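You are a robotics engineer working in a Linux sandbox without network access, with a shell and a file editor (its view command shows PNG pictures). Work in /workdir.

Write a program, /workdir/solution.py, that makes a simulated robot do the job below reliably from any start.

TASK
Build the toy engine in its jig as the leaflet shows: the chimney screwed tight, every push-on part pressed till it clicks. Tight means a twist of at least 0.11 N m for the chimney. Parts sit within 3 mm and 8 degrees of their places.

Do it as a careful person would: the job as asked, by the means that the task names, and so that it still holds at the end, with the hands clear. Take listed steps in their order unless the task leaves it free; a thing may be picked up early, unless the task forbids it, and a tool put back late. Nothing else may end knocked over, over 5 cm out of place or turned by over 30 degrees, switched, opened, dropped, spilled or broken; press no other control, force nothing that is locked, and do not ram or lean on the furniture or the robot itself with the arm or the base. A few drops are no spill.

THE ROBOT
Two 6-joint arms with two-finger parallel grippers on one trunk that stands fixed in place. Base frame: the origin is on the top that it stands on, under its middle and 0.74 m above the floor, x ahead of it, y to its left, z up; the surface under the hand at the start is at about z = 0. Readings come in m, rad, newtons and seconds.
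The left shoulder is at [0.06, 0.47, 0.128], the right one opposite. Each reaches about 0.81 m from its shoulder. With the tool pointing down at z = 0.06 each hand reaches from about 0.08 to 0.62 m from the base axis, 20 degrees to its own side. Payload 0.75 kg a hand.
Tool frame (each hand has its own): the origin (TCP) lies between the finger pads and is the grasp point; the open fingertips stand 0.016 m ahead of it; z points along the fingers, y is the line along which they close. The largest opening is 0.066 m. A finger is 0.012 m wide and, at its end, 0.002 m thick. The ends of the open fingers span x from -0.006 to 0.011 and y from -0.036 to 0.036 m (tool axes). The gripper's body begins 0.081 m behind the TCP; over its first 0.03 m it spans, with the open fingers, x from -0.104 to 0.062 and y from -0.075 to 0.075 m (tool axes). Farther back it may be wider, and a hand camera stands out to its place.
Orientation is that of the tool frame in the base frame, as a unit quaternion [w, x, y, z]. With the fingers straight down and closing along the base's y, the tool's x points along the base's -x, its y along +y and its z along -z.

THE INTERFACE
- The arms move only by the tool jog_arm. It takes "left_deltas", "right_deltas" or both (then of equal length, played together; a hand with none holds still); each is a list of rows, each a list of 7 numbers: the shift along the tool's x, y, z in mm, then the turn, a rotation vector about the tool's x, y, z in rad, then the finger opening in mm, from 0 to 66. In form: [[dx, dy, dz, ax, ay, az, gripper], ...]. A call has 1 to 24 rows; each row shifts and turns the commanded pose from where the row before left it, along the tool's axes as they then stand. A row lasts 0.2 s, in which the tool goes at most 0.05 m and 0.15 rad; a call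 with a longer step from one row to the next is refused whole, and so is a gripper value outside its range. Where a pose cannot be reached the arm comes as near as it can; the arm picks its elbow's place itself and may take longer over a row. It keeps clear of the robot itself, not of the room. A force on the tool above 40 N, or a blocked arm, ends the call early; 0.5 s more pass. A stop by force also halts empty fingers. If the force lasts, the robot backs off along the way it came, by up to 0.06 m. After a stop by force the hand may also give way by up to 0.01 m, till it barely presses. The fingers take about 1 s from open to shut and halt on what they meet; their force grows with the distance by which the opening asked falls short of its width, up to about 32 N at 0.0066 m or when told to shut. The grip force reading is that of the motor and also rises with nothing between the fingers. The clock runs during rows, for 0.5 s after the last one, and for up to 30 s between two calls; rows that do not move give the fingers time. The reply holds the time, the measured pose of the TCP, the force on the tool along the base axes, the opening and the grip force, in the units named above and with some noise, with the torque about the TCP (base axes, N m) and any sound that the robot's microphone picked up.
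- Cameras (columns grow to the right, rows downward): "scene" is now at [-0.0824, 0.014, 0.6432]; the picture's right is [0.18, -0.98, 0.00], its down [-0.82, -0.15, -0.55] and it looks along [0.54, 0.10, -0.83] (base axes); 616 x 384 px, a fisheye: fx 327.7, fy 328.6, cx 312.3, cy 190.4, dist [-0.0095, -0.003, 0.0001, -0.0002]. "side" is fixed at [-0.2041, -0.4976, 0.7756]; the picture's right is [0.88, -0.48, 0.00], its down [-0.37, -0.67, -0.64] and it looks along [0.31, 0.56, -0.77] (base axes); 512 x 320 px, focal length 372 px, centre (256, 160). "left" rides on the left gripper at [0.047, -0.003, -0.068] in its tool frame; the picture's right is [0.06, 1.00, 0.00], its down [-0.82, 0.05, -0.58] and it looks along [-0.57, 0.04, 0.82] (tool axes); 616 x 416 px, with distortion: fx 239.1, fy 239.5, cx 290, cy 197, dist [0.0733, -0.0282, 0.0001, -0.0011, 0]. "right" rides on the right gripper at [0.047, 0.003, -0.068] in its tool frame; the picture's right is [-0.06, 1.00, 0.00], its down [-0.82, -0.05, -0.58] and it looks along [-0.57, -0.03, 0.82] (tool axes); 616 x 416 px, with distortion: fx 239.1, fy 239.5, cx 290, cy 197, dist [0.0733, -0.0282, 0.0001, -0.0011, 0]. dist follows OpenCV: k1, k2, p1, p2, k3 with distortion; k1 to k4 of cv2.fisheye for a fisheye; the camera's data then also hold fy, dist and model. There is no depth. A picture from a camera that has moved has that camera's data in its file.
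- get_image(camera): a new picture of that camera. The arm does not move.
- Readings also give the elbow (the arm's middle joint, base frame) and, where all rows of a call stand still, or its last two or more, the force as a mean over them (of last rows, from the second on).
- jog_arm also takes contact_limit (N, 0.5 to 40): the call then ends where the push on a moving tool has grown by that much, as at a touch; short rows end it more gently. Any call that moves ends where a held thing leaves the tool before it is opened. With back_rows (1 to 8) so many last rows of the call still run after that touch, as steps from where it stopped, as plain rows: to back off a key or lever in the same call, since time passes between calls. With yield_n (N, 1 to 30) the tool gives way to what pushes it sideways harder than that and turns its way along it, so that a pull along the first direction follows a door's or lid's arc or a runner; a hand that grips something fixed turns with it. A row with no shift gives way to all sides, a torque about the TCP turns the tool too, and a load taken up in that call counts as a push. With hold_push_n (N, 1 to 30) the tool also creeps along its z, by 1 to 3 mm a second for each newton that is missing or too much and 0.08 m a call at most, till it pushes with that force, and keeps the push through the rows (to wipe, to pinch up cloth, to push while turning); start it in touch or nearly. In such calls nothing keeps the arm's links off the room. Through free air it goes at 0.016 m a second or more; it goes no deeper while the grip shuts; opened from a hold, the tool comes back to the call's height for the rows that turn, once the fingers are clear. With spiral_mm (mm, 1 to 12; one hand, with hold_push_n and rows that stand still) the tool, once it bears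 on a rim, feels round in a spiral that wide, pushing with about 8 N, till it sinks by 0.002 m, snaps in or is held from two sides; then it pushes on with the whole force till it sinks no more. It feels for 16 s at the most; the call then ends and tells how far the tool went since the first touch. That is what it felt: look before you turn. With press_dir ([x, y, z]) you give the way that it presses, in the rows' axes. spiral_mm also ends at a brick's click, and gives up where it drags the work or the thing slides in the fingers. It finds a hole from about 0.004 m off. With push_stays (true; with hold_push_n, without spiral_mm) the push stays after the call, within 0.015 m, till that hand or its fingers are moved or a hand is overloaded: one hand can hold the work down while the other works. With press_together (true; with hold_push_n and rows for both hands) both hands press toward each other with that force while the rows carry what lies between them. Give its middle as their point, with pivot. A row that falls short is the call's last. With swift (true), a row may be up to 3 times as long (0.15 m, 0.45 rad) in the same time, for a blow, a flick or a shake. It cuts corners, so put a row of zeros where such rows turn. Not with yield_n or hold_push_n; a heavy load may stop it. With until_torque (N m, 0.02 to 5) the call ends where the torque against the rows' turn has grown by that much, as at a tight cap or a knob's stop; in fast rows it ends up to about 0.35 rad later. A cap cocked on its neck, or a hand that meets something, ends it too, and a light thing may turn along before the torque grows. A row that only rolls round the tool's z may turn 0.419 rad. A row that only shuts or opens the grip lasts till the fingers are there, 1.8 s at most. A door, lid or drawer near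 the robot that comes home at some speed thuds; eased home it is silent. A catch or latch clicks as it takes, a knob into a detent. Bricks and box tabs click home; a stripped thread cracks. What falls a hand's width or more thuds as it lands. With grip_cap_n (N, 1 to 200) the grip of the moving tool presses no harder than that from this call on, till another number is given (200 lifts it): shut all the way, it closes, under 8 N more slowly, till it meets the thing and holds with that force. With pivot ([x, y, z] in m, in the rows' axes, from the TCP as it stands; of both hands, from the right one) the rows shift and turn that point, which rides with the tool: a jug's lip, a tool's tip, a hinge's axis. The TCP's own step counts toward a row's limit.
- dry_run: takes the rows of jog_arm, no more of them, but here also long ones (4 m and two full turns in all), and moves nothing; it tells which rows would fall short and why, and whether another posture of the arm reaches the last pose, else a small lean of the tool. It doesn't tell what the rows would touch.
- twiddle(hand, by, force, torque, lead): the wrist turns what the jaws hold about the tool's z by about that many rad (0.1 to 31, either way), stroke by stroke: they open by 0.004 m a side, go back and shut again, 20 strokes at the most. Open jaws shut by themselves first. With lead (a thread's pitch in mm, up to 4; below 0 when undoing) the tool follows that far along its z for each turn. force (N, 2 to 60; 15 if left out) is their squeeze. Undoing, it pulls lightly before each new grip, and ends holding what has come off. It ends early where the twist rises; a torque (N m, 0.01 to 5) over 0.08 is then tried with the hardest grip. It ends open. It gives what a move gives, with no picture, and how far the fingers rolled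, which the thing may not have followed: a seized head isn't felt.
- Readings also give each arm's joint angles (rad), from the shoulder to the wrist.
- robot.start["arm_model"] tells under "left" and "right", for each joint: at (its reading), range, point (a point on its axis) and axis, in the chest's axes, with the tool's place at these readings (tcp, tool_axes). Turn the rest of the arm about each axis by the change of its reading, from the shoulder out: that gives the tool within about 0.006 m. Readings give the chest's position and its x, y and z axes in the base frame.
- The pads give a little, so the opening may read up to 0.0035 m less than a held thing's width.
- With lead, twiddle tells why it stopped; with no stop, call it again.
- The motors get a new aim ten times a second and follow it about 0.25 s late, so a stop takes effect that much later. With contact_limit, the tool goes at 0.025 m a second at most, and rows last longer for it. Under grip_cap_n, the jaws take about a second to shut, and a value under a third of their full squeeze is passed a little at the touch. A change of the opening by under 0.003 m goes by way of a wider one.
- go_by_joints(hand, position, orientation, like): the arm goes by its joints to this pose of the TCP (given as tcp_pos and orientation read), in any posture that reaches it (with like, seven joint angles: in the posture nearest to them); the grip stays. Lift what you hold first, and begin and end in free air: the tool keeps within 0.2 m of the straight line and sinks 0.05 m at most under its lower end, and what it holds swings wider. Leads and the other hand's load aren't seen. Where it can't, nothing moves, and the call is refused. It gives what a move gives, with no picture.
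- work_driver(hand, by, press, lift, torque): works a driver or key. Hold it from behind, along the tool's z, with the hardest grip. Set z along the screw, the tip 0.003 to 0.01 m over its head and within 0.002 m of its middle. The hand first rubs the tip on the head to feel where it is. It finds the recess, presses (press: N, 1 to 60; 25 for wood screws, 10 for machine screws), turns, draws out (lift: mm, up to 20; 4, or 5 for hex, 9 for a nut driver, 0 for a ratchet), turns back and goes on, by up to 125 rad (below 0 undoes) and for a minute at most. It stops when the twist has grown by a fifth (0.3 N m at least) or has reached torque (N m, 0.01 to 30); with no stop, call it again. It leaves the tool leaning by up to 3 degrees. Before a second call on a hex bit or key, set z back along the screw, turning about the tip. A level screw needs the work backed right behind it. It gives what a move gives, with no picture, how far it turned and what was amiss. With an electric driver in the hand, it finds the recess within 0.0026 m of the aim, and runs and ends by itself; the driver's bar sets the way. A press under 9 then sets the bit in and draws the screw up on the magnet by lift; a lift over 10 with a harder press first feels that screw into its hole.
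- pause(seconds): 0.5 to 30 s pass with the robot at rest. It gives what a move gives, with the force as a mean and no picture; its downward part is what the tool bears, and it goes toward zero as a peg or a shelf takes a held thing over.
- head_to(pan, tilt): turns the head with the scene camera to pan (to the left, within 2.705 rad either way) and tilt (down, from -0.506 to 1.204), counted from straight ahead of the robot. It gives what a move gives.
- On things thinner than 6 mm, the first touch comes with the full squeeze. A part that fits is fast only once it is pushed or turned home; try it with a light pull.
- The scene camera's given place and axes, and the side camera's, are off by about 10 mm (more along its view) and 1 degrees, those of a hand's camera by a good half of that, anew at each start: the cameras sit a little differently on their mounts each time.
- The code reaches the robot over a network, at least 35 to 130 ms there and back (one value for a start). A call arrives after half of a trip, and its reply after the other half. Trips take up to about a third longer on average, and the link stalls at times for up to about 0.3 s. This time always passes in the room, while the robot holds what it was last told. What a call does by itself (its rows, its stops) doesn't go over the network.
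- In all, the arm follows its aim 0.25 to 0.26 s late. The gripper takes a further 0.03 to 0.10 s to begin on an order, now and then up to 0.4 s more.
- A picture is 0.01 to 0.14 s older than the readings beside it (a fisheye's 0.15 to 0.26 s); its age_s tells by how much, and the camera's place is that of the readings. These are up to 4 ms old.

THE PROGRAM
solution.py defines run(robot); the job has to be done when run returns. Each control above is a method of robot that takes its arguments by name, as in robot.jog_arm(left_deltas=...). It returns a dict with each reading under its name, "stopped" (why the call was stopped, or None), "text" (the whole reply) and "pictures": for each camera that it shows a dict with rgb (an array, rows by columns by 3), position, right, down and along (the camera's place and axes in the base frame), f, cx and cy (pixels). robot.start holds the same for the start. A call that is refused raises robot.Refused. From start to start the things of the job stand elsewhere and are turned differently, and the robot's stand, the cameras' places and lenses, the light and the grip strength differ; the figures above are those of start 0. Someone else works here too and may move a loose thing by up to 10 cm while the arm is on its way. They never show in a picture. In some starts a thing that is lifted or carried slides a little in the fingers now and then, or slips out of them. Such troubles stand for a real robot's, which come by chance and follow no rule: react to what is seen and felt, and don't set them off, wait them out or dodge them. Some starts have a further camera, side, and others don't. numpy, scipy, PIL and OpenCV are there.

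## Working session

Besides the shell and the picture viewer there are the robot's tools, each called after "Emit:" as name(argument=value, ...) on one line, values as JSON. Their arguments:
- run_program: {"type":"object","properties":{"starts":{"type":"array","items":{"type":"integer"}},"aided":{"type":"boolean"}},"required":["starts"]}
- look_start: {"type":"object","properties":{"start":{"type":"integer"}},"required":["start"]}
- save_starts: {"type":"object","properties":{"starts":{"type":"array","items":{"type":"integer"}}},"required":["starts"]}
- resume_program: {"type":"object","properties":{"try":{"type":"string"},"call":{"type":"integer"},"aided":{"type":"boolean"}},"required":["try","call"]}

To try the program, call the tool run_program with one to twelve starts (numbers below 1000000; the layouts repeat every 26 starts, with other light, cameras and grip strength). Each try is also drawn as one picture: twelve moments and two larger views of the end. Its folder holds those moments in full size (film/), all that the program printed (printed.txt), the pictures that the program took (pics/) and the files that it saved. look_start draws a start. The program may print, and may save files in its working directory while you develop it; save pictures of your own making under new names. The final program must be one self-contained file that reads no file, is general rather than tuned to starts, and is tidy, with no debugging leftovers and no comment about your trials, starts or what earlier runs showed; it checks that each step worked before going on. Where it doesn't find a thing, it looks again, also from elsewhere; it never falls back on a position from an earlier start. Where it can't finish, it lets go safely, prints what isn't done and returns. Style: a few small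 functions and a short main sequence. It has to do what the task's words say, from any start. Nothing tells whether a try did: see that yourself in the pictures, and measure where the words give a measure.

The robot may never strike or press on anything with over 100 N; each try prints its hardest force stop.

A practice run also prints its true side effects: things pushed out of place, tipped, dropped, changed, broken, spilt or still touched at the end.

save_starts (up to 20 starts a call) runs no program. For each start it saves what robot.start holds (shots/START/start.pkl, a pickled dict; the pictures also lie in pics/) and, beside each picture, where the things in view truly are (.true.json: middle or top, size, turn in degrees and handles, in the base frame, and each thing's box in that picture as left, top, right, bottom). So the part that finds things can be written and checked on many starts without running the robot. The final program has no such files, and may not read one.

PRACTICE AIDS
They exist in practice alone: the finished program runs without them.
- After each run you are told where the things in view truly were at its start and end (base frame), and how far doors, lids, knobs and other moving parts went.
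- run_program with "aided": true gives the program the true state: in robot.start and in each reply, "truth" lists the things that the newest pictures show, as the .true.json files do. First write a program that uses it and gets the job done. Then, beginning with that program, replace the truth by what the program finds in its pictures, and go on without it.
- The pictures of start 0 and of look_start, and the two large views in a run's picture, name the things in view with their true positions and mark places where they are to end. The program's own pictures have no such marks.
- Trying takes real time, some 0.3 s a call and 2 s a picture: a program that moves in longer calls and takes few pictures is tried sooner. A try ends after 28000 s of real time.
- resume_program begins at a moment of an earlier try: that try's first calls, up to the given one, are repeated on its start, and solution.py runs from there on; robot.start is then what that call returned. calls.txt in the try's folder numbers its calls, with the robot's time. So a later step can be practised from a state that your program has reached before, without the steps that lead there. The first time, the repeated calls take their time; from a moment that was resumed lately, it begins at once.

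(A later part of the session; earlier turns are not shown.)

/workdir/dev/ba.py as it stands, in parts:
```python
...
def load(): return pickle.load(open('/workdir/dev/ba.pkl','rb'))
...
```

```bash
cd /workdir && python - <<'E'
import cv2, numpy as np, pickle
ims=[cv2.imread(f'runs/045_start146/pics/{n}_scene.png') for n in ('005','007','009','011','013','015')]
cv2.imwrite('pics/t.png', np.vstack([np.hstack(ims[i:i+2]) for i in (0,2,4)]))
s=pickle.load(open('shots/149/start.pkl','rb'))
for k,v in s.items():
    if k not in('pictures','text','arm_model'): print(k,v)
E
cat src/c_vision.py
```

```text
stopped None
clock 0.0
left_tcp_pos [0.3519, 0.0291, 0.2208]
left_orientation [-0.002, 0.003, 1.0, 0.003]
left_wrist_force [-0.6, 2.2, -0.8]
left_torque [-0.05, -0.02, 0.01]
left_finger_gap 0.0656
left_gripper_force 0.1
left_joint angles [0.986, 0.834, 0.0, 0.271, 0.0, 2.044, 0.981]
left_elbow [0.2041, 0.2515, 0.2864]
right_tcp_pos [0.3467, -0.2325, 0.2484]
right_orientation [-0.005, -0.002, 1.0, -0.004]
right_wrist_force [0.3, -0.6, 0.2]
right_torque [-0.03, 0.03, 0.03]
right_finger_gap 0.0659
right_gripper_force 0.0
right_joint angles [0.691, 0.056, 0.0, 1.436, 0.0, 1.665, 0.688]
right_elbow [0.1209, -0.421, 0.422]
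chest position [-0.0, -0.0, 0.128]
chest axes [[1.0, 0.0, 0.0], [0.0, 1.0, 0.0], [0.0, 0.0, 1.0]]
head pan, tilt [-0.433, 1.058]


# ---------------------------------------------------------------- fitting shapes to pictures

EDGE_NOISE = 1.5  # pixels
SCREENS = [SHAPES[name] for name in ('finger', 'other finger', 'leaflet')]  # these hide what lies behind them
SHOWS = 0.22  # the share of its edges that a picture has to show of a thing


def tint(rgb):
    """Two shares of hue that shading hardly changes, and a little of the brightness."""
    r, g, b = np.moveaxis(np.asarray(rgb, np.float32), -1, 0)
    total = r + g + b + 30
    return np.stack([(r - g) / total, ((r + g) / 2 - b) / total, 0.1 * np.log(np.maximum(total, 10))], -1)


def likeness(tints, colour):
    """How much each tint looks like the colour, be it shaded or blurred into the table's: from 0 to 1."""
    seen, expected = (tints - tint(TABLE)) * (1, 1, 1.5), (tint(colour) - tint(TABLE)) * (1, 1, 1.5)
    size = norm(expected)
    if size == 0:
        return np.exp(-0.5 * norm(seen / (0.025, 0.035, 0.07)) ** 2)
    share = np.clip(seen @ expected / size ** 2, np.clip(0.85 - 0.65 * size, 0.45, 1), 1.4)[..., None]
    slack = (0.02 + 0.12 * share * size + 0.02 * (max(colour) < 60)) * (1, 1, {STEEL: 3.5, GREY: 1.6}.get(colour, 1.2))
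    darkness = np.clip(-seen[..., 2] / 0.04 - 2.6, 0, 1) * (norm(seen[..., :2]) < 0.2)
    return np.maximum(np.exp(-0.5 * norm((seen - share * expected) / slack) ** 2), darkness * (max(colour) < 60))


def balanced(rgb):
    """The picture with its brightness and colour cast set so that the table has its usual colour."""
    few = rgb[::4, ::4]
    for _ in range(2):
        table = norm((tint(few) - tint(TABLE))[..., :2]) < 0.055
        if table.mean() > 0.02:
            gain = (TABLE / np.percentile(few[table], 60, axis=0)).astype(np.float32)
            rgb, few = rgb * gain, few * gain
    return rgb


def sample(image, pixels):
    pixels = pixels.astype(np.float32)
    return cv2.remap(image, pixels[..., 0], pixels[..., 1], cv2.INTER_LINEAR, borderMode=cv2.BORDER_REPLICATE)


class View:
    """A picture with its lens. Points are given in the camera's frame."""

    def __init__(self, picture):
        self.rgb = balanced(picture['rgb'].astype(np.float32))
        self.size = np.array(self.rgb.shape[1::-1])
        self.focal = np.float32([picture['f'], picture.get('fy', picture['f'])])
        self.centre, self.dist = np.float32([picture['cx'], picture['cy']]), np.float32(picture.get('dist', np.zeros(5)))
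        self.fisheye = picture.get('model') == 'fisheye'
        self.given = framed(*(picture[key] for key in ('position', 'right', 'down', 'along')))
        self.pose, self.fingers, self.tints = self.given, [], tint(self.rgb)
        self.resembles = cache(lambda colour: likeness(self.tints, colour).astype(np.float32))
        self.expect([])

    def expect(self, things):
        """Takes note of the known things, given in the base frame, so that they count as background."""
        self.known, covers = seen_from(self, things), defaultdict(lambda: np.zeros(self.rgb.shape[:2], np.uint8))
        for shape, T in self.known:
            for colour, points in [(None, shape.points)] if shape in SCREENS else shape.pieces:
                points = carry(T, points)
                if (points[:, 2] > 10).any():
                    outline = cv2.convexHull(self.project(points[points[:, 2] > 10]).astype(np.int32))
                    cv2.fillConvexPoly(covers[colour], outline, 1)
        self.hidden, self.maps = covers.pop(None, 0) > 0, {}
        self.explained = np.max([0 * self.resembles(TABLE)] + [cv2.dilate(cover, np.ones((7, 7))) * self.resembles(colour)
                                                               for colour, cover in covers.items()], 0)

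    def like(self, colour):
        """How much each pixel looks like a new thing of this colour, or like background if it is the table's."""
        colour = tuple(map(int, colour))
        if colour not in self.maps:
            image = self.resembles(colour)
            image = np.maximum(image, self.explained) if colour == TABLE else image * (1 - 0.85 * self.explained)
            self.maps[colour] = np.where(self.hidden, np.float32(0.15), image)
        return self.maps[colour]

    def project(self, points):
        depth = np.maximum(points[..., 2], 1)
        x, y = points[..., 0] / depth, points[..., 1] / depth
        square, k = x * x + y * y, self.dist
        if self.fisheye:
            radius = np.sqrt(square) + 1e-9
            angle = np.arctan(radius)
            square = angle * angle
            scale = angle * (1 + square * (k[0] + square * (k[1] + square * (k[2] + square * k[3])))) / radius
            u, v = x * scale, y * scale
        else:
            square = np.minimum(square, 3.0)
            scale = 1 + square * (k[0] + square * k[1]) + 2 * k[2] * y + 2 * k[3] * x
            u, v = x * scale + k[3] * square, y * scale + k[2] * square
        return np.stack([u * self.focal[0] + self.centre[0], v * self.focal[1] + self.centre[1]], -1)

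    def shows(self, points, margin=4):
        pixels = self.project(points)
        return (points[..., 2] > 10) & ((pixels > margin) & (pixels < self.size - 1 - margin)).all(-1)


class Edges:
    """The visible edge samples of a rigid group of (shape, pose in the group) at the pose T before the camera."""

    def __init__(self, view, group, T, others=(), most=700):
        found = []
        for member, (shape, inside) in enumerate(group):
            index = shape.facing(inv(T @ inside)[:3, 3])
            found.append(np.c_[carry(inside, shape.points[index]), shape.along[index] @ inside[:3, :3].T,
                               np.full(len(index), member), index])
        found = np.vstack(found)
        found = found[view.shows(carry(T, found[:, :3]))]
        found = found[np.random.default_rng(0).permutation(len(found))[:3 * most]]
        points = carry(T, found[:, :3])
        rays, along = unit(points), found[:, 3:6] @ T[:3, :3].T
        aside = unit(np.cross(rays, along)) * 1.5 / view.focal[0]
        things = [(shape, T @ inside) for shape, inside in group] + list(others)
        met = cast(things, unit(np.vstack([rays, rays - aside, rays + aside])))
        reach, colours, normals = (a.reshape(3, len(rays), *a.shape[1:]) for a in met)
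        colours[reach > 9e3] = TABLE
        change = tint(colours[2]) - tint(colours[1])
        real = (norm(change) > 0.01) | (norm(normals[2] - normals[1]) > 0.5) | (abs(reach[2] - reach[1]) > 4)
        clear = (reach[0] > norm(points) - 0.4) & (reach[1:].min(0) > norm(points) - 5)
        keep = np.flatnonzero(real & clear & (norm(np.cross(rays, along)) > 0.2))[:most]
        self.view, self.points, self.along = view, found[keep, :3], found[keep, 3:6]
        self.member, self.index = found[keep, 6:].astype(int).T
        self.change, self.sides = change[keep], colours[1:, keep]
        self.place(T)

    def place(self, T):
        """Works out each sample's pixel, its normal there and how a small step of the group moves it."""
        points = carry(T, self.points)
        self.pixels = self.view.project(points)
        slopes = np.stack([self.view.project(points + 0.01 * axis) - self.pixels for axis in T[:3, :3].T], -1) / 0.01
        tangent = unit(np.einsum('nij,nj->ni', slopes, self.along))
        self.normal = np.c_[-tangent[:, 1], tangent[:, 0]]
        self.flow = np.concatenate([slopes, np.cross(self.points[:, None], slopes)], -1)
        self.slope = np.einsum('ni,nij->nj', self.normal, self.flow)

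    def agreement(self, before, after):
        """How well a change of colour across each edge agrees with the expected one, from 0 to 1."""
        size = norm(self.change)[:, None]
        agreed = np.einsum('nkc,nc->nk', tint(after) - tint(before), self.change) / (0.25 * size ** 2 + 1e-9)
        return np.where(size > 0.03, np.clip(agreed, 0, 1), 1)

    def match(self, width):
        """For each sample, how far along its normal the picture's edge lies (pixels), and how clear it is."""
        steps = np.arange(-np.ceil(2.5 * width) - 2, np.ceil(2.5 * width) + 2.1, 0.5)
        line = self.pixels[:, None] + steps[:, None] * self.normal[:, None]
        tangent = self.normal[:, None, ::-1] * (1, -1)
        colour = sum(sample(self.view.rgb, line + t * tangent) for t in (-1.3, 0, 1.3)) / 3
        jump = norm(colour[:, 4:-2] - colour[:, 2:-4]) + 0.5 * norm(colour[:, 5:-1] - colour[:, 1:-5])
        contrast = jump / (colour[:, 3:-3].sum(-1) / 3 + 40) * self.agreement(colour[:, :-6], colour[:, 6:])
        left, middle, right = jump[:, :-2], jump[:, 1:-1], jump[:, 2:]
        clearness = ((middle >= left) & (middle > right)) * (contrast ** 2 / (contrast ** 2 + 0.2 ** 2))[:, 1:-1]
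        best = np.arange(len(line)), (clearness * np.exp(-0.5 * (steps[4:-4] / width) ** 2)).argmax(1)
        fine = 0.25 * (right - left)[best] / np.maximum((2 * middle - left - right)[best], 1e-6)
        return steps[4:-4][best[1]] + np.clip(fine, -0.25, 0.25), clearness[best]

    def score(self, moves, blur):
        """How well the picture, blurred, shows these edges after each of many small steps of the group."""
        few = slice(0, 250)
        pixels = self.pixels[few, None] + (self.flow[few] @ moves.T).swapaxes(1, 2)
        image = cv2.GaussianBlur(self.view.tints, (0, 0), 0.7 * blur)
        aside = blur * self.normal[few, None]
        seen = sample(image, pixels + aside) - sample(image, pixels - aside)
        size = norm(self.change[few])[:, None]
        agreed = (seen @ self.change[few, :, None])[..., 0] / (size ** 2 + 1e-9).astype(np.float32)
        return np.where(size > 0.03, np.tanh(2 * agreed), 0.4 * np.tanh(norm(seen) / 0.03)).mean(0)


def search(edges, doubt):
    """The small step of the group, within the covariance doubt, after which its edges show best."""
    random = np.random.default_rng(1)
    root = np.linalg.cholesky(doubt)
    moves = 1.3 * random.standard_normal((1500, 6))
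    gain, axes = np.linalg.eigh(root.T @ edges.slope.T @ edges.slope @ root / len(edges.slope))
    for blur in (3.0, 3.0, 2.0, 1.5, 1.0):
        merit = edges.score(moves @ root.T, blur) - 0.004 * (moves ** 2).sum(1)
        best = moves[np.argsort(-merit)[:30]]
        jitter = np.minimum(0.5 * blur / np.sqrt(gain + 1e-9), 0.4) * random.standard_normal((570, 6)) @ axes.T
        moves = np.vstack([best, np.repeat(best, 19, 0) + jitter])
    return root @ best[0]


class Fit:
    """The pose of a group before the camera, from a guess with the covariance doubt in the group's frame."""

    def __init__(self, view, group, guess, doubt, others=(), wide=True):
        self.pose, self.quality, self.count, self.doubt = guess, 0.0, 0, doubt
        self.sureness, firm = np.zeros((6, 6)), np.linalg.inv(doubt)
        edges = Edges(view, group, guess, others)
        if len(edges.points) >= 15 and wide:
            self.pose = guess @ step(search(edges, doubt))
        for widths in ((3, 2.5, 2), (1.5, 1.2, 1, 1)):
            edges = Edges(view, group, self.pose, others)
            if len(edges.points) < 15:
                return
            for width in widths:
                edges.place(self.pose)
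                offset, clearness = edges.match(width)
                move, off_guess = np.zeros(6), unstep(inv(guess) @ self.pose)
                for _ in range(4):
                    miss = offset - edges.slope @ move
                    weight = clearness / (1 + (miss / (0.5 * width)) ** 2) ** 2
                    self.sureness = (edges.slope.T * weight) @ edges.slope / EDGE_NOISE ** 2
                    pull = edges.slope.T @ (weight * offset) / EDGE_NOISE ** 2
                    move = np.linalg.solve(self.sureness + firm, pull - firm @ off_guess)
                self.pose = self.pose @ step(move)
        self.edges, self.hits, self.count = edges, clearness * np.exp(-0.5 * miss ** 2), len(miss)
        self.telling = np.where(norm(edges.change) > 0.03, 1, 0.2)
        self.quality = np.average(self.hits, weights=self.telling)
        self.doubt = np.linalg.inv(self.sureness + firm)


def seen_from(view, things):
    """Things given in the base frame, and the fingers of a hand's camera, as they lie before the camera."""
    return placed(things, inv(view.pose)) + view.fingers


def doubt_at(T, frame, mm, degrees):
    """What a small step of a frame, with these deviations, does to a thing at T that goes with it."""
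    A = adjoint(inv(T) @ frame)
    return A @ spread(mm, degrees) @ A.T


class Looks:
    """How a group on the table looks from nine sides: coloured points on it and points of the table round it."""

    def __init__(self, group):
        corners = np.vstack([carry(T, shape.corners) for shape, T in group])
        self.group, self.size = group, norm(corners[:, :2]).max()
        self.breadth, self.height = np.ptp(corners[:, :2], axis=0).min(), min(corners[:, 2].max(), 40)
        cell, random, rows = max(1, self.size / 50), np.random.default_rng(0), []
        across = np.arange(-self.size - 30, self.size + 30, cell)
        grid = np.stack(np.meshgrid(across, across, [5000]), -1).reshape(-1, 3)
        for turn, tilt in [(0, 0), *[(turn, 38) for turn in range(0, 360, 45)]]:
            eye = flat(0, 0, self.height / 2, turn * DEG) @ pose(turn=(np.pi - tilt * DEG) * Y) @ flat(0, 0, -5000)
            reach, colours, normals = cast([(shape, inv(eye) @ T) for shape, T in group], unit(grid))
            missed = reach.reshape(len(across), -1) > 9e3
            outside, nearest = distance_transform_edt(missed, cell, return_indices=True)
            points = carry(eye, unit(grid) * reach.reshape(missed.shape)[tuple(nearest)].reshape(-1, 1))
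            colours[missed.ravel()] = TABLE
            usable = np.flatnonzero((~missed | (abs(outside - 5 - cell) < cell)).ravel() & (points[:, 2] < 60))
            _, kinds, counts = np.unique(colours[usable], axis=0, return_inverse=True, return_counts=True)
            steady = np.where(np.isin(colours[:, 0], STEEL + GREY), 0.2 + abs(normals @ eye[2, :3]), 1)  # steep metal mirrors the table
            worth = counts[kinds.ravel()] ** -0.5 * steady[usable]
            rows += [np.r_[points[i], colours[i], -eye[:3, 2]] for i in random.choice(usable, 64, p=worth / worth.sum())]
        self.points, colours, self.sides = np.split(np.float32(rows), 3, axis=1)
        self.palette, kinds = np.unique(colours, axis=0, return_inverse=True)
        self.kinds, self.table = kinds.ravel(), (self.palette == TABLE).all(1)

    def poses(self, view, tries):
        """The poses of tries given as x, y, yaw, a rise toward the camera and two tilts."""
        T, middles = np.tile(np.eye(4), (len(tries), 1, 1)), tries[:, :3] * (1, 1, 0) + self.height / 2 * Z
        T[:, :3, :3] = Rotation.from_euler('ZXY', tries[:, [2, 4, 5]]).as_matrix()
        T[:, :3, 3] = middles + tries[:, 3:4] * unit(view.pose[:3, 3] - middles) - self.height / 2 * T[:, :3, 2]
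        return T

    def merit(self, views, poses):
        """How well the pictures' colours agree with the group at each pose, from 0 to 1."""
        batches, merits = np.array_split(poses, len(poses) // 100 + 1), 1
        for view in views:
            images = np.stack([view.like(colour) for colour in self.palette])
            merits = merits * np.concatenate([self.agreement(view, images, batch) for batch in batches])
        return merits ** (1 / len(views))

    def agreement(self, view, images, poses):
        T = np.float32(inv(view.pose) @ poses)
        points = (T[:, :3].swapaxes(0, 1).reshape(-1, 4) @ np.insert(self.points, 3, 1, axis=1).T).reshape(3, len(T), -1)
        columns, rows = (view.project(np.moveaxis(points, 0, -1)) + 0.5).astype(np.int32).T
        seen = images[self.kinds[:, None], rows.clip(0, view.size[1] - 1), columns.clip(0, view.size[0] - 1)]
        weight = np.exp(-12 * (self.sides @ np.einsum('nij,ni->jn', T[:, :3, :3], unit(T[:, :3, 3])) + 1))
        member = np.eye(len(self.palette), dtype=np.float32)[self.kinds].T
        totals = member @ weight + 1e-12
        shares = np.where(self.table[:, None], 1, totals / totals[~self.table].sum(0))
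        return ((0.1 + 0.9 * (member @ (weight * seen)) / totals) ** shares).prod(0)

    def leaders(self, tries, merits, count):
        """The best tries at different places."""
        best = []
        while len(best) < count and merits.max() > 0:
            best.append(merits.argmax())
            merits = merits * (norm(tries[:, :2] - tries[best[-1], :2]) > 8 + 0.4 * self.size)
        return tries[best]

    def hunches(self, view, middle, radius):
        """Places within radius of middle that have the group's colours, with background round them."""
        def share(colour, mm):
            return cv2.blur(view.like(colour), (1 + 2 * int(mm * view.focal[0] / view.pose[2, 3]),) * 2)[rows, columns]

        tries = np.random.default_rng(0).uniform(-1, 1, (int(radius ** 2 / 3), 6)) * (radius, radius, np.pi, 0, 0, 0)
        tries = tries[norm(tries[:, :2]) < radius] + np.r_[middle[:2], 0, 0, 0, 0]
        centres = carry(inv(view.pose), tries[:, :3] * (1, 1, 0) + self.height / 2 * Z)
        columns, rows = view.project(centres).astype(int).clip(0, view.size - 1).T
        near, far, amounts = self.breadth / 2, self.breadth / 2 + 25, np.bincount(self.kinds) * ~self.table
        apart = (far ** 2 * share(TABLE, far) - near ** 2 * share(TABLE, near)) / (far ** 2 - near ** 2)
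        own = np.prod([(0.03 + share(colour, near)) ** amount for colour, amount in zip(self.palette, amounts / amounts.sum())], 0)
        hope = (own - 0.03) * (0.05 + apart.clip(0, 1) ** 2) * view.shows(centres)
        return self.leaders(tries[hope > 0.003], hope[hope > 0.003], 24) if hope.max() > 0.006 else tries[:0]

    def polish(self, views, tries, count, askew=False):
        """Shifts and turns the tries, and tilts them if they may lie askew, to where the colours agree best."""
        random = np.random.default_rng(0)
        for stride, keep, spun in ((0.25, 20, 240), (0.25, 14, 60), (0.2, 10, 60), (0.2, 8, 10), (0.1, 7, 10), (0.1, 6, 0), (0.04, count, 0)):
            many = 400 if askew else 80
            jitter = stride * random.standard_normal((spun + many, 1, 6)) * (self.size + 5, self.size + 5, 1.5, 40 * askew, askew, askew)
            jitter[:spun, :, 2] += random.integers(1, 16, (spun, 1)) * np.pi / (8 if keep > 8 else 2)
            jitter[spun + many // 3:] *= 10 ** random.uniform(-1.5, 0, (many - many // 3, 1, 6))
            shift = (jitter[..., 0] + 1j * jitter[..., 1]) * np.exp(1j * tries[:, 2])
            moved = tries + jitter
            moved[..., :2] = tries[:, :2] + np.stack([shift.real, shift.imag], -1)
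            tries = np.vstack([tries, *moved]).clip((-1e4, -1e4, -99, 0, -0.8, -0.8), (1e4, 1e4, 99, 70, 0.8, 0.8))
            tries = self.leaders(tries, self.merit(views, self.poses(views[0], tries)), 1 if askew else keep)
        return tries

    def judge(self, views, T, askew=False):
        """Fits the group that lies near the pose T, flat on the table unless askew; gives a score and its pose."""
        doubt, qualities = spread((2 + self.size / 40) * (1 - Z / 2), (8, 8, 7) if askew else (0.5, 0.5, 7)), []
        for view in views:
            doubt = doubt + doubt_at(T, view.pose, (0.7, 0.7, 6 if len(views) == 1 or (askew and not qualities) else 1.5), 0.2)
            fit = Fit(view, self.group, inv(view.pose) @ T, doubt, view.known)
            T, doubt = view.pose @ fit.pose, 4 * fit.doubt
            qualities.append(fit.quality)
        if not askew:
            x, y, _ = view.pose[:3, 3] + (T - view.pose)[:3, 3] * view.pose[2, 3] / (view.pose - T)[2, 3]
            T = flat(x, y, 0, yaw_of(T))
        return np.mean(qualities) * self.merit(views, T[None])[0], T

    def find(self, views, middle, radius, heading=0.0, bias=0.08, count=4, askew=False):
        """Where the group may lie within radius of middle, as (score, pose) pairs, the best first.

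        Turns near to heading are favoured by the share bias. With askew it may also lie on other things.
        """
        view, found = views[0], []
        tries = np.vstack([self.hunches(view, middle, radius) for view in views])
        for place in self.polish(views, tries, count) if len(tries) else ():
            poses = self.poses(view, place + np.outer(range(4), np.eye(6)[2]) * np.pi / 2)
            merits = self.merit(views, poses)
            rivals = [self.judge(views, T) for T in poses[merits > 0.75 * merits.max()]]
            if askew and self.support(view, poses[0]) < 12:
                score, T = self.judge(views, self.poses(view, self.polish(views, place[None], 1, askew))[0], askew)
                rivals.append((score * 0.85 * (self.support(view, T) < 6), T))
            found += best_first((score * (1 + bias * np.cos(yaw_of(T) - heading)), T) for score, T in rivals)[:1]
        return best_first(found)

    def support(self, view, T):
        """How near the group at this pose comes to a known thing."""
        return clearance(carry(inv(view.pose) @ T, self.points[~self.table[self.kinds]]), view.known).min()
```

View /workdir/pics/t.png

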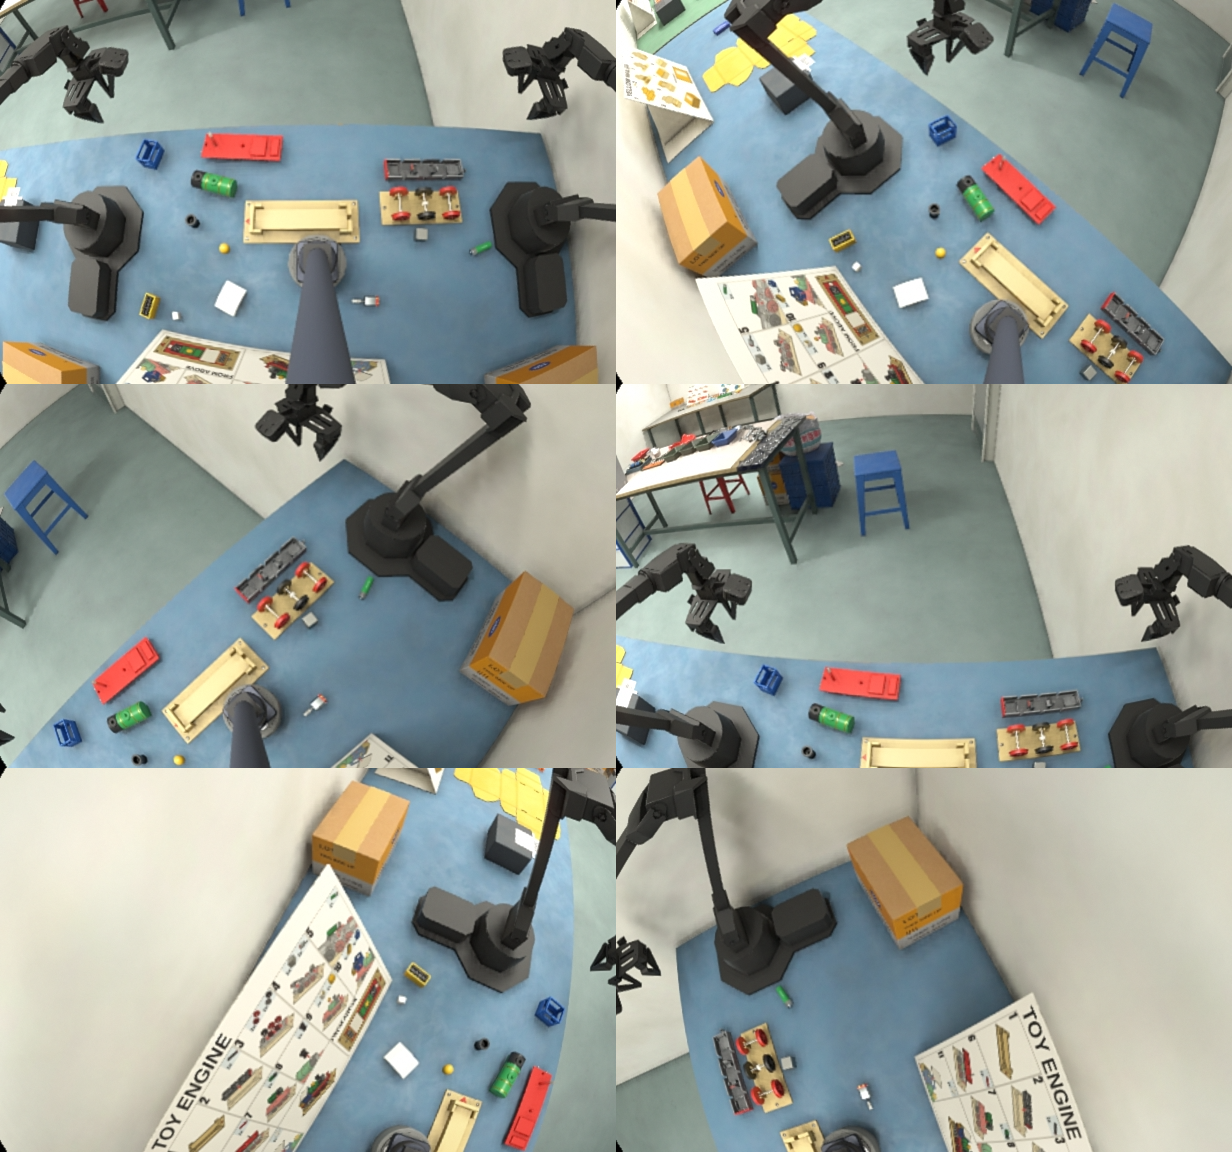

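```bash
cd /workdir && for r in 130 133 135 151; do echo == $r; grep -m2 large runs/045_start$r/log.txt; grep -B14 -A3 TROUBLE runs/045_start$r/log.txt | cut -c1-190; done | head -150
```

```text
== 130
[4] large 0.49 [160.5 25.67 0. 0. 0. -89.71]
[6] large 0.59 [411.43 103.86 0. 0. 0. -88.7 ]
[586] grasp 24.95 True 19 [ -2.3 0. 18.5 0. -0. 180. ] [ [165., -37., 182.] ,  [ 218., -126., 138.] ,  [ 271., -215., 95.] ,  [ 271., -215., 89.] ]
[588] explain 0.56 [( 0.59 ,  [ 1., -1., 0., 0., 0., -31.]  , ( 0.02 ,  [12., -2., 0., 0., 0., 38.]  , ( 0.0 ,  [ -7., 8., 0., 0., 0., 167.]  ]
[588] see dome 0.74 47 [-0.01 -0.04 0.05 0. -0.01 -0.01]
[591] see dome 0.76 59 [ 0.26 0.31 0.43 -0.01 -0.02 -0.02]
[594] gripped 17.8 [ 0.42 -0.39 -0.04]
[596] held [ 0.67 ] [-0.55 0.06 1.05 -0. -0.45 -0. ]
[597] way [ [ 270., -218., 75.] ,  [ 297., -108., 109.] ,  [205., 1., 143.] ,  [205., 1., 143.] ]
[600] held [ 0.62 ] [ 0.16 0.02 0.15 0. -0.09 -0. ]
[600] engine 0.68 155 [0.31 0.2 0.57] [0.34 0.13 0.56 0.04 0.03 0.12]
[602] held [ 0.58 ,  0.68 ] [ 0.91 0.04 1.99 -0.01 -0.29 -0. ]
[602] engine 0.7 166 [0.36 0.18 0.41] [-0.51 0.11 -0.17 0. 0.02 0. ]
[607] held [ 0.79 ] [ 0.01 0. -0.02 -0.01 0.02 0. ]
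[607] engine 0.73 159 [0.3 0.17 0.31] [ 0.12 -0.07 -0.15 -0.03 -0.03 0. ]
[607] hold 0.02
[607] TROUBLE dome it has slid in the fingers [ 162.9 1.83 121.51 -126.86 126.73 0.55] 17.8
[609] held [ 0.73 ] [-0.05 0.01 -0.06 -0.01 0.23 0. ]
[610] spot 6.54 [ 72.63 -111.13 0.25 0.06 -0.09 -90.18] True
[612] held [ 0.71 ] [-0.08 -0.03 -0.12 0. 0.09 0. ]
== 133
[4] large 0.43 [181.03 13.35 0. -0. -0. -90.52]
[6] large 0.8 [529.81 18.04 0. 0. 0. -86.52]
[568] grasp 24.97 True 19 [ -2.3 0. 18.5 0. -0. 180. ] [ [163., -39., 184.] ,  [304., -57., 140.] ,  [326., -75., 95.] ,  [326., -75., 89.] ]
[570] explain 0.51 [( 0.57 ,  [-2., 2., 0., 0., 0., 22.]  , ( 0.02 ,  [-12., 7., -0., -0., -0., -91.]  , ( 0.01 ,  [ 8., 7., 0., 0., 0., 76.]  ]
[570] see dome 0.75 45 [-0.1 0.02 0.08 -0. -0. 0. ]
[574] see dome 0.78 58 [ 0.07 -0.13 0.51 -0.01 -0.02 0. ]
[577] gripped 17.3 [ 0.81 0.2 -0.24]
[579] held [ 0.59 ,  0.78 ] [ 0.54 0.28 2.66 -0.02 3.28 0. ]
[580] way [ [328., -75., 41.] ,  [267., -35., 91.] ,  [205., 4., 141.] ,  [205., 4., 141.] ]
[583] held [ 0.72 ] [-0.04 0.08 -0.06 -0.01 0.1 0. ]
[583] engine 0.77 124 [0.36 0.2 0.54] [ 0.4 0.37 0.26 0.13 -0.03 -0.02]
[586] held [ 0.69 ] [ 0.03 0.03 -0.02 -0. 0.02 0. ]
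[586] engine 0.76 125 [0.3 0.19 0.36] [ 0.06 -0.31 0. -0.1 0.02 0.07]
[589] held [ 0.79 ] [-0.02 0. 0.05 0. -0.04 0. ]
[589] engine 0.73 139 [0.3 0.18 0.32] [ 0.11 0.15 -0.16 -0.01 -0.05 0.01]
[589] hold -0.29
[589] TROUBLE dome it has slid in the fingers [ 163.3 3.78 123.09 125.87 -125.11 4.08] 17.3
[591] held [ 0.72 ] [ 0.05 -0.02 0.08 0.01 -0.08 -0. ]
[592] spot 6.55 [ 74.05 -110.96 0.69 -0.01 -0. -89.67] True
[594] held [ 0.73 ] [-0.05 0.04 -0.14 -0.01 0.15 -0. ]
== 135
[4] large 0.52 [154.15 24.43 0. 0. 0. -89.46]
[6] large 0.66 [489.37 91.1 0. 0. 0. -88.55]
[686] explain 0.76 [( 0.82 ,  [1., 0., 0., 0., 0., 0.]  , ( 0.27 ,  [ -4., -7., 0., -0., -0., -91.]  , ( 0.23 ,  [ -3., 9., 0., 0., 0., -90.]  ]
[686] see roof 0.89 175 [ 0.44 -0.03 1.11 0.01 0.06 0.01]
[691] see roof 0.93 175 [-0.01 -0.69 0.08 -0. 0.06 0.01]
[693] gripped 53.7 [-0.18 -0.16 1. ]
[695] held [ 0.87 ] [ 0.03 0.31 -0.14 0.16 0.27 0.13]
[696] way [ [ 329., -132., 95.] ,  [291., 8., 119.] ,  [211., 58., 144.] ,  [211., 58., 144.] ]
[699] held [ 0.79 ] [ 0.03 -0.04 0.01 0.07 0.06 0.08]
[699] engine 0.69 204 [0.32 0.17 0.46] [ 0.59 0.91 0.73 -0. 0.02 0.02]
[702] held [ 0.72 ] [-0.04 0.05 -0.08 0.03 0.06 0.01]
[702] engine 0.65 161 [0.29 0.17 0.44] [-0.17 -0.12 -0.08 -0.05 0.02 0.03]
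[706] held [ 0.61 ] [-0.02 0.03 -0.05 0.04 0. -0.01]
[706] engine 0.62 136 [0.31 0.2 0.45] [ 0.17 0.25 -0.03 0.03 -0.02 -0.02]
[706] hold 2.27
[707] entry [-0.28 0.07 5.56 -0.03 0.15 -0.18]
[717] TROUBLE roof something is in the way [ 169.95 59.11 134.51 -126.28 127.62 0.53] 0.0
[725] engine 0.72 142 [0.32 0.19 0.64] [-0.06 -0.51 -0.14 -0.07 0.02 0. ]
[725] SEAT roof 0.88 [-0.4 -0.2 1.52 0.11 0.36 -0.34]
[731] tip [-0.76 -0.13 4.77] [1.13, 6.99, 0.94]
== 151
[4] large 0.51 [164.44 21.21 0. -0. -0. -90.07]
[6] large 0.66 [449.38 101.53 0. 0. 0. -72.91]
[753] held [ 0.67 ] [-0.02 -0.01 -0.01 0.01 0.01 0.05]
[753] engine 0.56 102 [0.33 0.23 0.41] [-0.04 -0.61 -0.04 -0.12 -0. 0.02]
[753] hold 11.71
[758] entry [-0.38 0.35 9.23 0.26 0.12 -0.01]
[759] down 4.5 [-1.35 0.52 6.53 0.18 0.36 -0.01]
[760] down 2 [-0.47 0.23 2.53 0.18 0.2 -0.02]
[761] push 4 [ 0.47 0.28 0.04 0.1 -0.04 -0.02] [0.53, 1.81, 4.76]
[762]  >> jog_arm ['heard: snap']
[762] push 8 [ 0.01 0.15 -0.66 0.19 0.04 0.14] [1.61, 6.77, 10.99]
[768] CHECKPOINT before roof real 1779 cpu 171 sim 1257
[769] grasp 24.99 True 55 [ -0.61 0. 20.05 9.42 0. 179.75] [ [165., 62., 150.] ,  [300., -55., 150.] ,  [ 316., -173., 150.] ,  [ 316., -173., 90.] ]
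[771] explain 0.68 [( 0.73 ,  [-1., 1., 0., 0., 0., -1.]  , ( 0.27 ,  [ -6., -7., 0., -0., -0., -92.]  , ( 0.23 ,  [ -9., -3., 0., -0., -0., -92.]  ]
[771] see roof 0.88 175 [ 0.64 0.02 1.61 0.01 0.09 -0.03]
[775] see roof 0.0 175 [-0.01 -0. 0. -0. -0. -0. ]
[775] TROUBLE roof it has been moved [ 315.86 -166.8 41.97 -123.23 125.14 6.44] 65.9
[786] explain 0.0 [( 0.64 ,  [ 19., -98., -2., -0., -0., 1.]  , ( 0.46 ,  [ 19., -98., -2., -0., -0., 1.]  , ( 0.38 ,  [ 18., -99., 13., -1., 180., -0.]  ]
[786] FOUND roof 0.64 [ 218.04 -183.51 0. 0. 0. -89.54]
[787] grasp 24.98 True 55 [ -0.61 0. 20.05 9.42 0. 179.75] [ [ 354., -191., 85.] ,  [ 286., -191., 87.] ,  [ 218., -190., 90.] ,  [ 218., -190., 90.] ]
[789] explain 0.6 [( 0.64 ,  [-0., 1., 0., 0., 0., -0.]  , ( 0.21 ,  [ -6., -7., 0., -0., -0., -90.]  , ( 0.17 ,  [-5., 9., 0., 0., 0., 90.]  ]
[789] see roof 0.89 175 [ 0.58 -0.01 1.37 0.02 0.09 -0. ]
[792] see roof 0.9 175 [ 0.21 0.17 0.03 0.06 0.08 -0.01]
[795] gripped 54.1 [0.37 0.01 0.01]
[797] held [ 0.83 ] [-0.14 -0. 0.18 -0. 0.25 -0.09]
[798] way [ [ 218., -184., 120.] ,  [273., -61., 131.] ,  [208., 61., 142.] ,  [208., 61., 142.] ]
[801] held [ 0.71 ] [ 0.11 -0.05 0.05 0.05 -0.09 0.04]
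[801] engine 0.54 191 [0.35 0.25 0.5 ] [ 0.65 -1.09 0.03 -0.02 -0.02 0.01]
[803] held [ 0.63 ] [-0.01 0.07 -0.07 0.01 0.08 -0.04]
[803] engine 0.55 177 [0.3 0.22 0.5 ] [-0.12 0.3 -0.11 0.07 0.03 -0.02]
[810] held [ 0.68 ] [-0.05 0.02 -0.05 0.01 -0.02 -0.03]
[810] engine 0.59 156 [0.3 0.19 0.43] [-0.11 0.02 -0.13 0.03 0.02 -0. ]
[810] hold 2.56
[810] entry [ 0.52 -0.15 8.45 -0.15 -0.27 0.34]
[820] TROUBLE roof something is in the way [ 163.83 62.26 133.18 -126.28 127.52 0.93] 0.1
[828] engine 0.57 159 [0.32 0.24 0.68] [ 0.13 0.06 -0. 0.05 0.01 -0.04]
[828] SEAT roof 0.78 [-0.1 -0.1 1.68 0.12 0.41 0.06]
[837] tip [ 0.05 -0.45 2.62] [1.43, 7.48, 2.11]
```

```bash
cd /workdir && cat dev/build.py; cat dev/show.py; grep -h " hold " runs/04[45]*/log.txt | awk '{print $3}' | tr '\n' ' '
```

```text
# build.py dev [RUN CALL] [stop=N] | final
import sys,glob,re
a=sys.argv[1:]
if a[0]=='dev':
    s="for f in ('load','hooks'): exec(open('/workdir/dev/%s.py'%f).read())\n"
    for x in a[1:]:
        if x.startswith('stop='): s+='STOP_AFTER=%s\n'%x[5:]
    for x in a[1:]:
        if x.startswith('use='): s+="exec(open('/workdir/dev/%s.py').read())\n"%x[4:]
    r=[x for x in a[1:] if '=' not in x]
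    if r: s+="RESUME=(%r,%s)\n"%tuple(r)
elif a[0]=='log':
    l=open('/workdir/dev/load.py').read().split('\n')
    s="import os,pickle,time\nos.environ['OMP_NUM_THREADS']=os.environ['OPENBLAS_NUM_THREADS']='1'\n"+''.join(open(f).read() for f in sorted(glob.glob('/workdir/src/*.py')))
    s+='\n'.join(x for x in l if x.startswith(('cv2.setNum','np.set_print','def six','NAME=','def pack')))+'\n'+open('/workdir/dev/hooks.py').read()
else:
    s=''.join(open(f).read() for f in sorted(glob.glob('/workdir/src/*.py')))
    s=re.sub(r'^ *(say|checkpoint)\(.*\n','',s,flags=re.M)
open('/workdir/solution.py','w').write(s)
# usage: show.py run call[,call..] [scale] [x0,x1,y0,y1] [cols]  -> pics/t.png
exec(open('/workdir/dev/load.py').read())
V=views(sys.argv[1])
if len(sys.argv)<3:
    for v in V: print(v['call'],[(f['group'][0][0],round(float(f['quality']),2)) for f in v['fits']])
    sys.exit()
s=float(sys.argv[3]) if len(sys.argv)>3 else 2; crop=[int(x) for x in sys.argv[4].split(',')] if len(sys.argv)>4 else [130,470,20,300]; ims=[]
for c in sys.argv[2].split(','):
    raw=c.endswith('r'); v=[v for v in V if v['call']==int(c.rstrip('r'))][-1]; im=overlay(View(v['pic']),[],s,None,.75).copy()
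    for f in v['fits']*(not raw):
        if f['pixels'] is not None:
            for p,h in zip(f['pixels'],f['hits']):
                q=((p+.5)*s-.5).round().astype(int); cv2.rectangle(im,tuple(q),tuple(q+(s>1.9)),(0,255,0) if h>.3 else (255,0,255),-1)
    x0,x1,y0,y1=(np.array(crop)*s).astype(int); t=np.zeros((y1-y0,x1-x0,3),np.uint8); im=im[y0:y1,x0:x1]; t[:im.shape[0],:im.shape[1]]=im
    ims.append(lab(t,c+' '+' '.join('%.2f'%f['quality'] for f in v['fits'][-3:])))
sheet(ims,'/workdir/pics/t.png',int(sys.argv[5]) if len(sys.argv)>5 else min(2,len(ims)))
3.84 8.19 8.33 8.26 2.36 1.41 3.52 6.38 2.64 8.32 8.18 8.28 2.35 2.39 3.23 6.59 14.09 6.51 1.34 1.54 5.37 11.27 2.54 1.99 8.08 8.09 7.97 1.88 2.29 3.6 6.75 14.03 6.01 2.17 0.99 4.95 11.45 2.37 3.09 8.55 8.54 8.44 2.32 2.58 2.58 3.54 7.48 13.68 6.55 6.68 6.48 6.3 6.16 6.0 5.93 3.66 8.5 8.5 8.47 2.5 2.35 4.04 6.94 14.23 6.76 1.25 1.93 4.11 11.18 2.1 3.04 8.39 8.28 8.1 2.43 -0.44 0.28 0.03 0.57 -0.34 1.77 4.34 6.38 13.91 6.96 2.1 2.43 4.33 11.86 2.32 3.01 8.46 8.5 8.48 2.59 1.41 3.94 6.42 13.55 6.53 0.02 2.82 2.32 4.65 11.82 2.51 4.4 8.29 8.31 8.17 1.85 1.7 1.37 6.66 13.86 6.58 -0.29 0.92 0.82 1.68 3.94 11.75 1.98 2.68 8.46 8.48 8.38 2.04 2.27 3.22 6.86 14.22 5.46 1.63 1.91 4.49 11.95 2.27 3.55 8.32 8.47 8.49 1.96 2.38 2.44 3.14 7.3 13.22 6.84 0.51 2.43 4.74 11.71 2.56 
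```

```bash
cd /workdir && cat dev/hooks.py; ls runs/045_start135; sed -n 705,735p runs/045_start135/calls.txt | cut -c1-200; grep -A22 "TROUBLE roof something" runs/045_start135/log.txt | cut -c1-150;  grep -A22 "TROUBLE roof something" runs/045_start151/log.txt | cut -c1-150
```

```text
# dev-only: logging, overlays, checkpoints
import re
LOG=open('log.txt','a'); CALLS=[0]; PICS=[]; T0=time.time(); RESUME=None; CLOCK=[0]; STOP_AFTER=None
def say(*a): print('[%d]'%CALLS[0],*[np.round(x,2) if isinstance(x,(float,np.floating)) else re.sub(r'array\(|np.float64\(|\)| {2,}',' ',str(x)) for x in a],file=LOG,flush=True)
class Counting:
    def __init__(s,r): s.r=r; s.start=r.start; s.Refused=r.Refused; s.last=None
    def __getattr__(s,n):
        def call(**k):
            CALLS[0]+=1; r=getattr(s.r,n)(**k); s.last=r; CLOCK[0]=r.get('clock',CLOCK[0])
            extra=[l for l in r.get('text','').split('\n') if l.strip() and not re.match(r"(clock|(left|right)_(tcp_pos|orientation|wrist_force|mean force|torque|finger_gap|gripper_force|joint angles|elbow)|chest|head pan|(left|right) joints allow|truth|truly)",l)] if n!='get_image' else []
            extra=[l[:170] for l in extra if not l.startswith(('stops so far','hardest press'))]
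            if extra and (n!='dry_run' or 'short' in r['text']): say('  >>',n,extra)
            if n=='get_image' and 'truth' in r: PICT[0]=r['truth']
            return r
        return call
PICT=[None]
_View=View.__init__; _Fit=Fit.__init__
def _vinit(s,p):
    _View(s,p); s.rec=dict(call=CALLS[0],pic={**p,'rgb':cv2.imencode('.png',p['rgb'])[1]},fits=[],truth=PICT[0]); PICS.append(s.rec)
def _finit(s,view,group,guess,doubt,others=(),*a,**k):
    _Fit(s,view,group,guess,doubt,others,*a,**k); view.rec.update(pose=view.pose,fingers=pack(view.fingers))
    view.rec['fits'].append(dict(group=pack(group),guess=guess,doubt=doubt,others=pack(others),pose=s.pose,quality=s.quality,pixels=getattr(getattr(s,'edges',0),'pixels',None),hits=getattr(s,'hits',None)))
View.__init__=_vinit; Fit.__init__=_finit
def dump():
    with open('views.pkl','ab') as f: pickle.dump(PICS,f)
    PICS.clear()
ALL=WORKS+BODY
def checkpoint(b):
    st={k:(pack(v) if k in('fixtures','built') else {ALL.index(p):T for p,T in v.items()} if k in('loose','fallen') else [ALL.index(p) for p in v] if k=='todo' else v) for k,v in vars(b).items() if k not in('robot','arms')}
    st['arms']=[{k:v for k,v in vars(a).items() if k not in('robot','reply')} for a in b.arms]
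    pickle.dump((CALLS[0],st),open('ck_%d.pkl'%CALLS[0],'wb')); say('CHECKPOINT before',b.todo[0].name,'real %d cpu %d sim %d'%(time.time()-T0,time.process_time(),CLOCK[0])); dump()
    if STOP_AFTER is not None and len(b.built)>=STOP_AFTER: raise Trouble('dev stop')
def restore(b,robot,path):
    CALLS[0],st=pickle.load(open(glob.glob('/workdir/runs/%s*/ck_%d.pkl'%path)[0],'rb')); b.robot=robot; b.arms=[]
    for d in st.pop('arms'): a=Arm.__new__(Arm); vars(a).update(d); a.robot=robot; b.arms.append(a)
    for k,v in st.items(): setattr(b,k,unpack(v) if k in('fixtures','built') else {ALL[p]:T for p,T in v.items()} if k in('loose','fallen') else [ALL[p] for p in v] if k=='todo' else v)
_run=run
def run(robot):
    global get_ready
    robot=Counting(robot)
    if RESUME: Bench.__init__=lambda b,r: restore(b,r,RESUME); get_ready=lambda b: None
    try: _run(robot)
    finally: say('END real %d cpu %d sim %d mem %d'%(time.time()-T0,time.process_time(),CLOCK[0],__import__('resource').getrusage(0).ru_maxrss/1000)); dump()
calls.txt
ck_105.pkl
ck_142.pkl
ck_187.pkl
ck_224.pkl
ck_257.pkl
ck_299.pkl
ck_333.pkl
ck_369.pkl
ck_410.pkl
ck_540.pkl
ck_573.pkl
ck_611.pkl
ck_647.pkl
ck_68.pkl
ck_683.pkl
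film
film.png
log.txt
pics
printed.txt
solution.py
views.pkl
705 1170.9 s jog_arm
706 1171.0 s get_image
707 1172.5 s jog_arm
708 1173.7 s jog_arm
709 1174.9 s jog_arm
710 1176.4 s jog_arm
711 1178.4 s jog_arm
712 1180.2 s jog_arm
713 1181.7 s jog_arm
714 1183.7 s jog_arm
715 1185.6 s jog_arm
716 1187.4 s jog_arm
717 1188.6 s jog_arm
718 1189.9 s jog_arm
719 1191.4 s jog_arm
720 1193.5 s jog_arm
721 1195.1 s jog_arm
722 1196.3 s jog_arm
723 1196.8 s dry_run
724 1198.6 s jog_arm
725 1198.8 s get_image
726 1200.7 s jog_arm
727 1202.6 s jog_arm
728 1204.6 s jog_arm
729 1205.8 s jog_arm
730 1207.3 s jog_arm
731 1208.5 s jog_arm
732 1209.7 s jog_arm
733 1211.0 s jog_arm
734 1212.2 s jog_arm
735 1213.5 s jog_arm
[717] TROUBLE roof something is in the way [ 169.95 59.11 134.51 -126.28 127.62 0.53] 0.0
[725] engine 0.72 142 [0.32 0.19 0.64] [-0.06 -0.51 -0.14 -0.07 0.02 0. ]
[725] SEAT roof 0.88 [-0.4 -0.2 1.52 0.11 0.36 -0.34]
[731] tip [-0.76 -0.13 4.77] [1.13, 6.99, 0.94]
[732] tip [-0.77 -0.43 2.27] [1.73, 10.54, 1.01]
[733] tip [-0.67 -0.53 2.07] [2.04, 11.52, 1.89]
[734] tip [-0.67 -0.43 0.77] [2.24, 13.32, 3.52]
[735] tip [-0.49 -1.64 1.4 ] [0.1, -1.56, -1.63]
[736] tip [-0.39 -1.54 1.5 ] [0.7, 4.86, 0.73]
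[737] tip [-0.38 -1.14 0.67] [1.82, 7.74, 2.44]
[738]  >> jog_arm ['heard: snap']
[738] tip [-0.38 -1.24 -0.23] [1.74, 9.37, 3.28]
[743] END real 1826 cpu 175 sim 1229 mem 327
[820] TROUBLE roof something is in the way [ 163.83 62.26 133.18 -126.28 127.52 0.93] 0.1
[828] engine 0.57 159 [0.32 0.24 0.68] [ 0.13 0.06 -0. 0.05 0.01 -0.04]
[828] SEAT roof 0.78 [-0.1 -0.1 1.68 0.12 0.41 0.06]
[837] tip [ 0.05 -0.45 2.62] [1.43, 7.48, 2.11]
[838] tip [ 0.05 -0.45 2.52] [0.55, 3.46, 1.32]
[839]  >> jog_arm ['heard: snap']
[839] tip [ 0.46 -0.14 0.81] [1.29, 7.75, 3.21]
[844] END real 1905 cpu 192 sim 1377 mem 333
```

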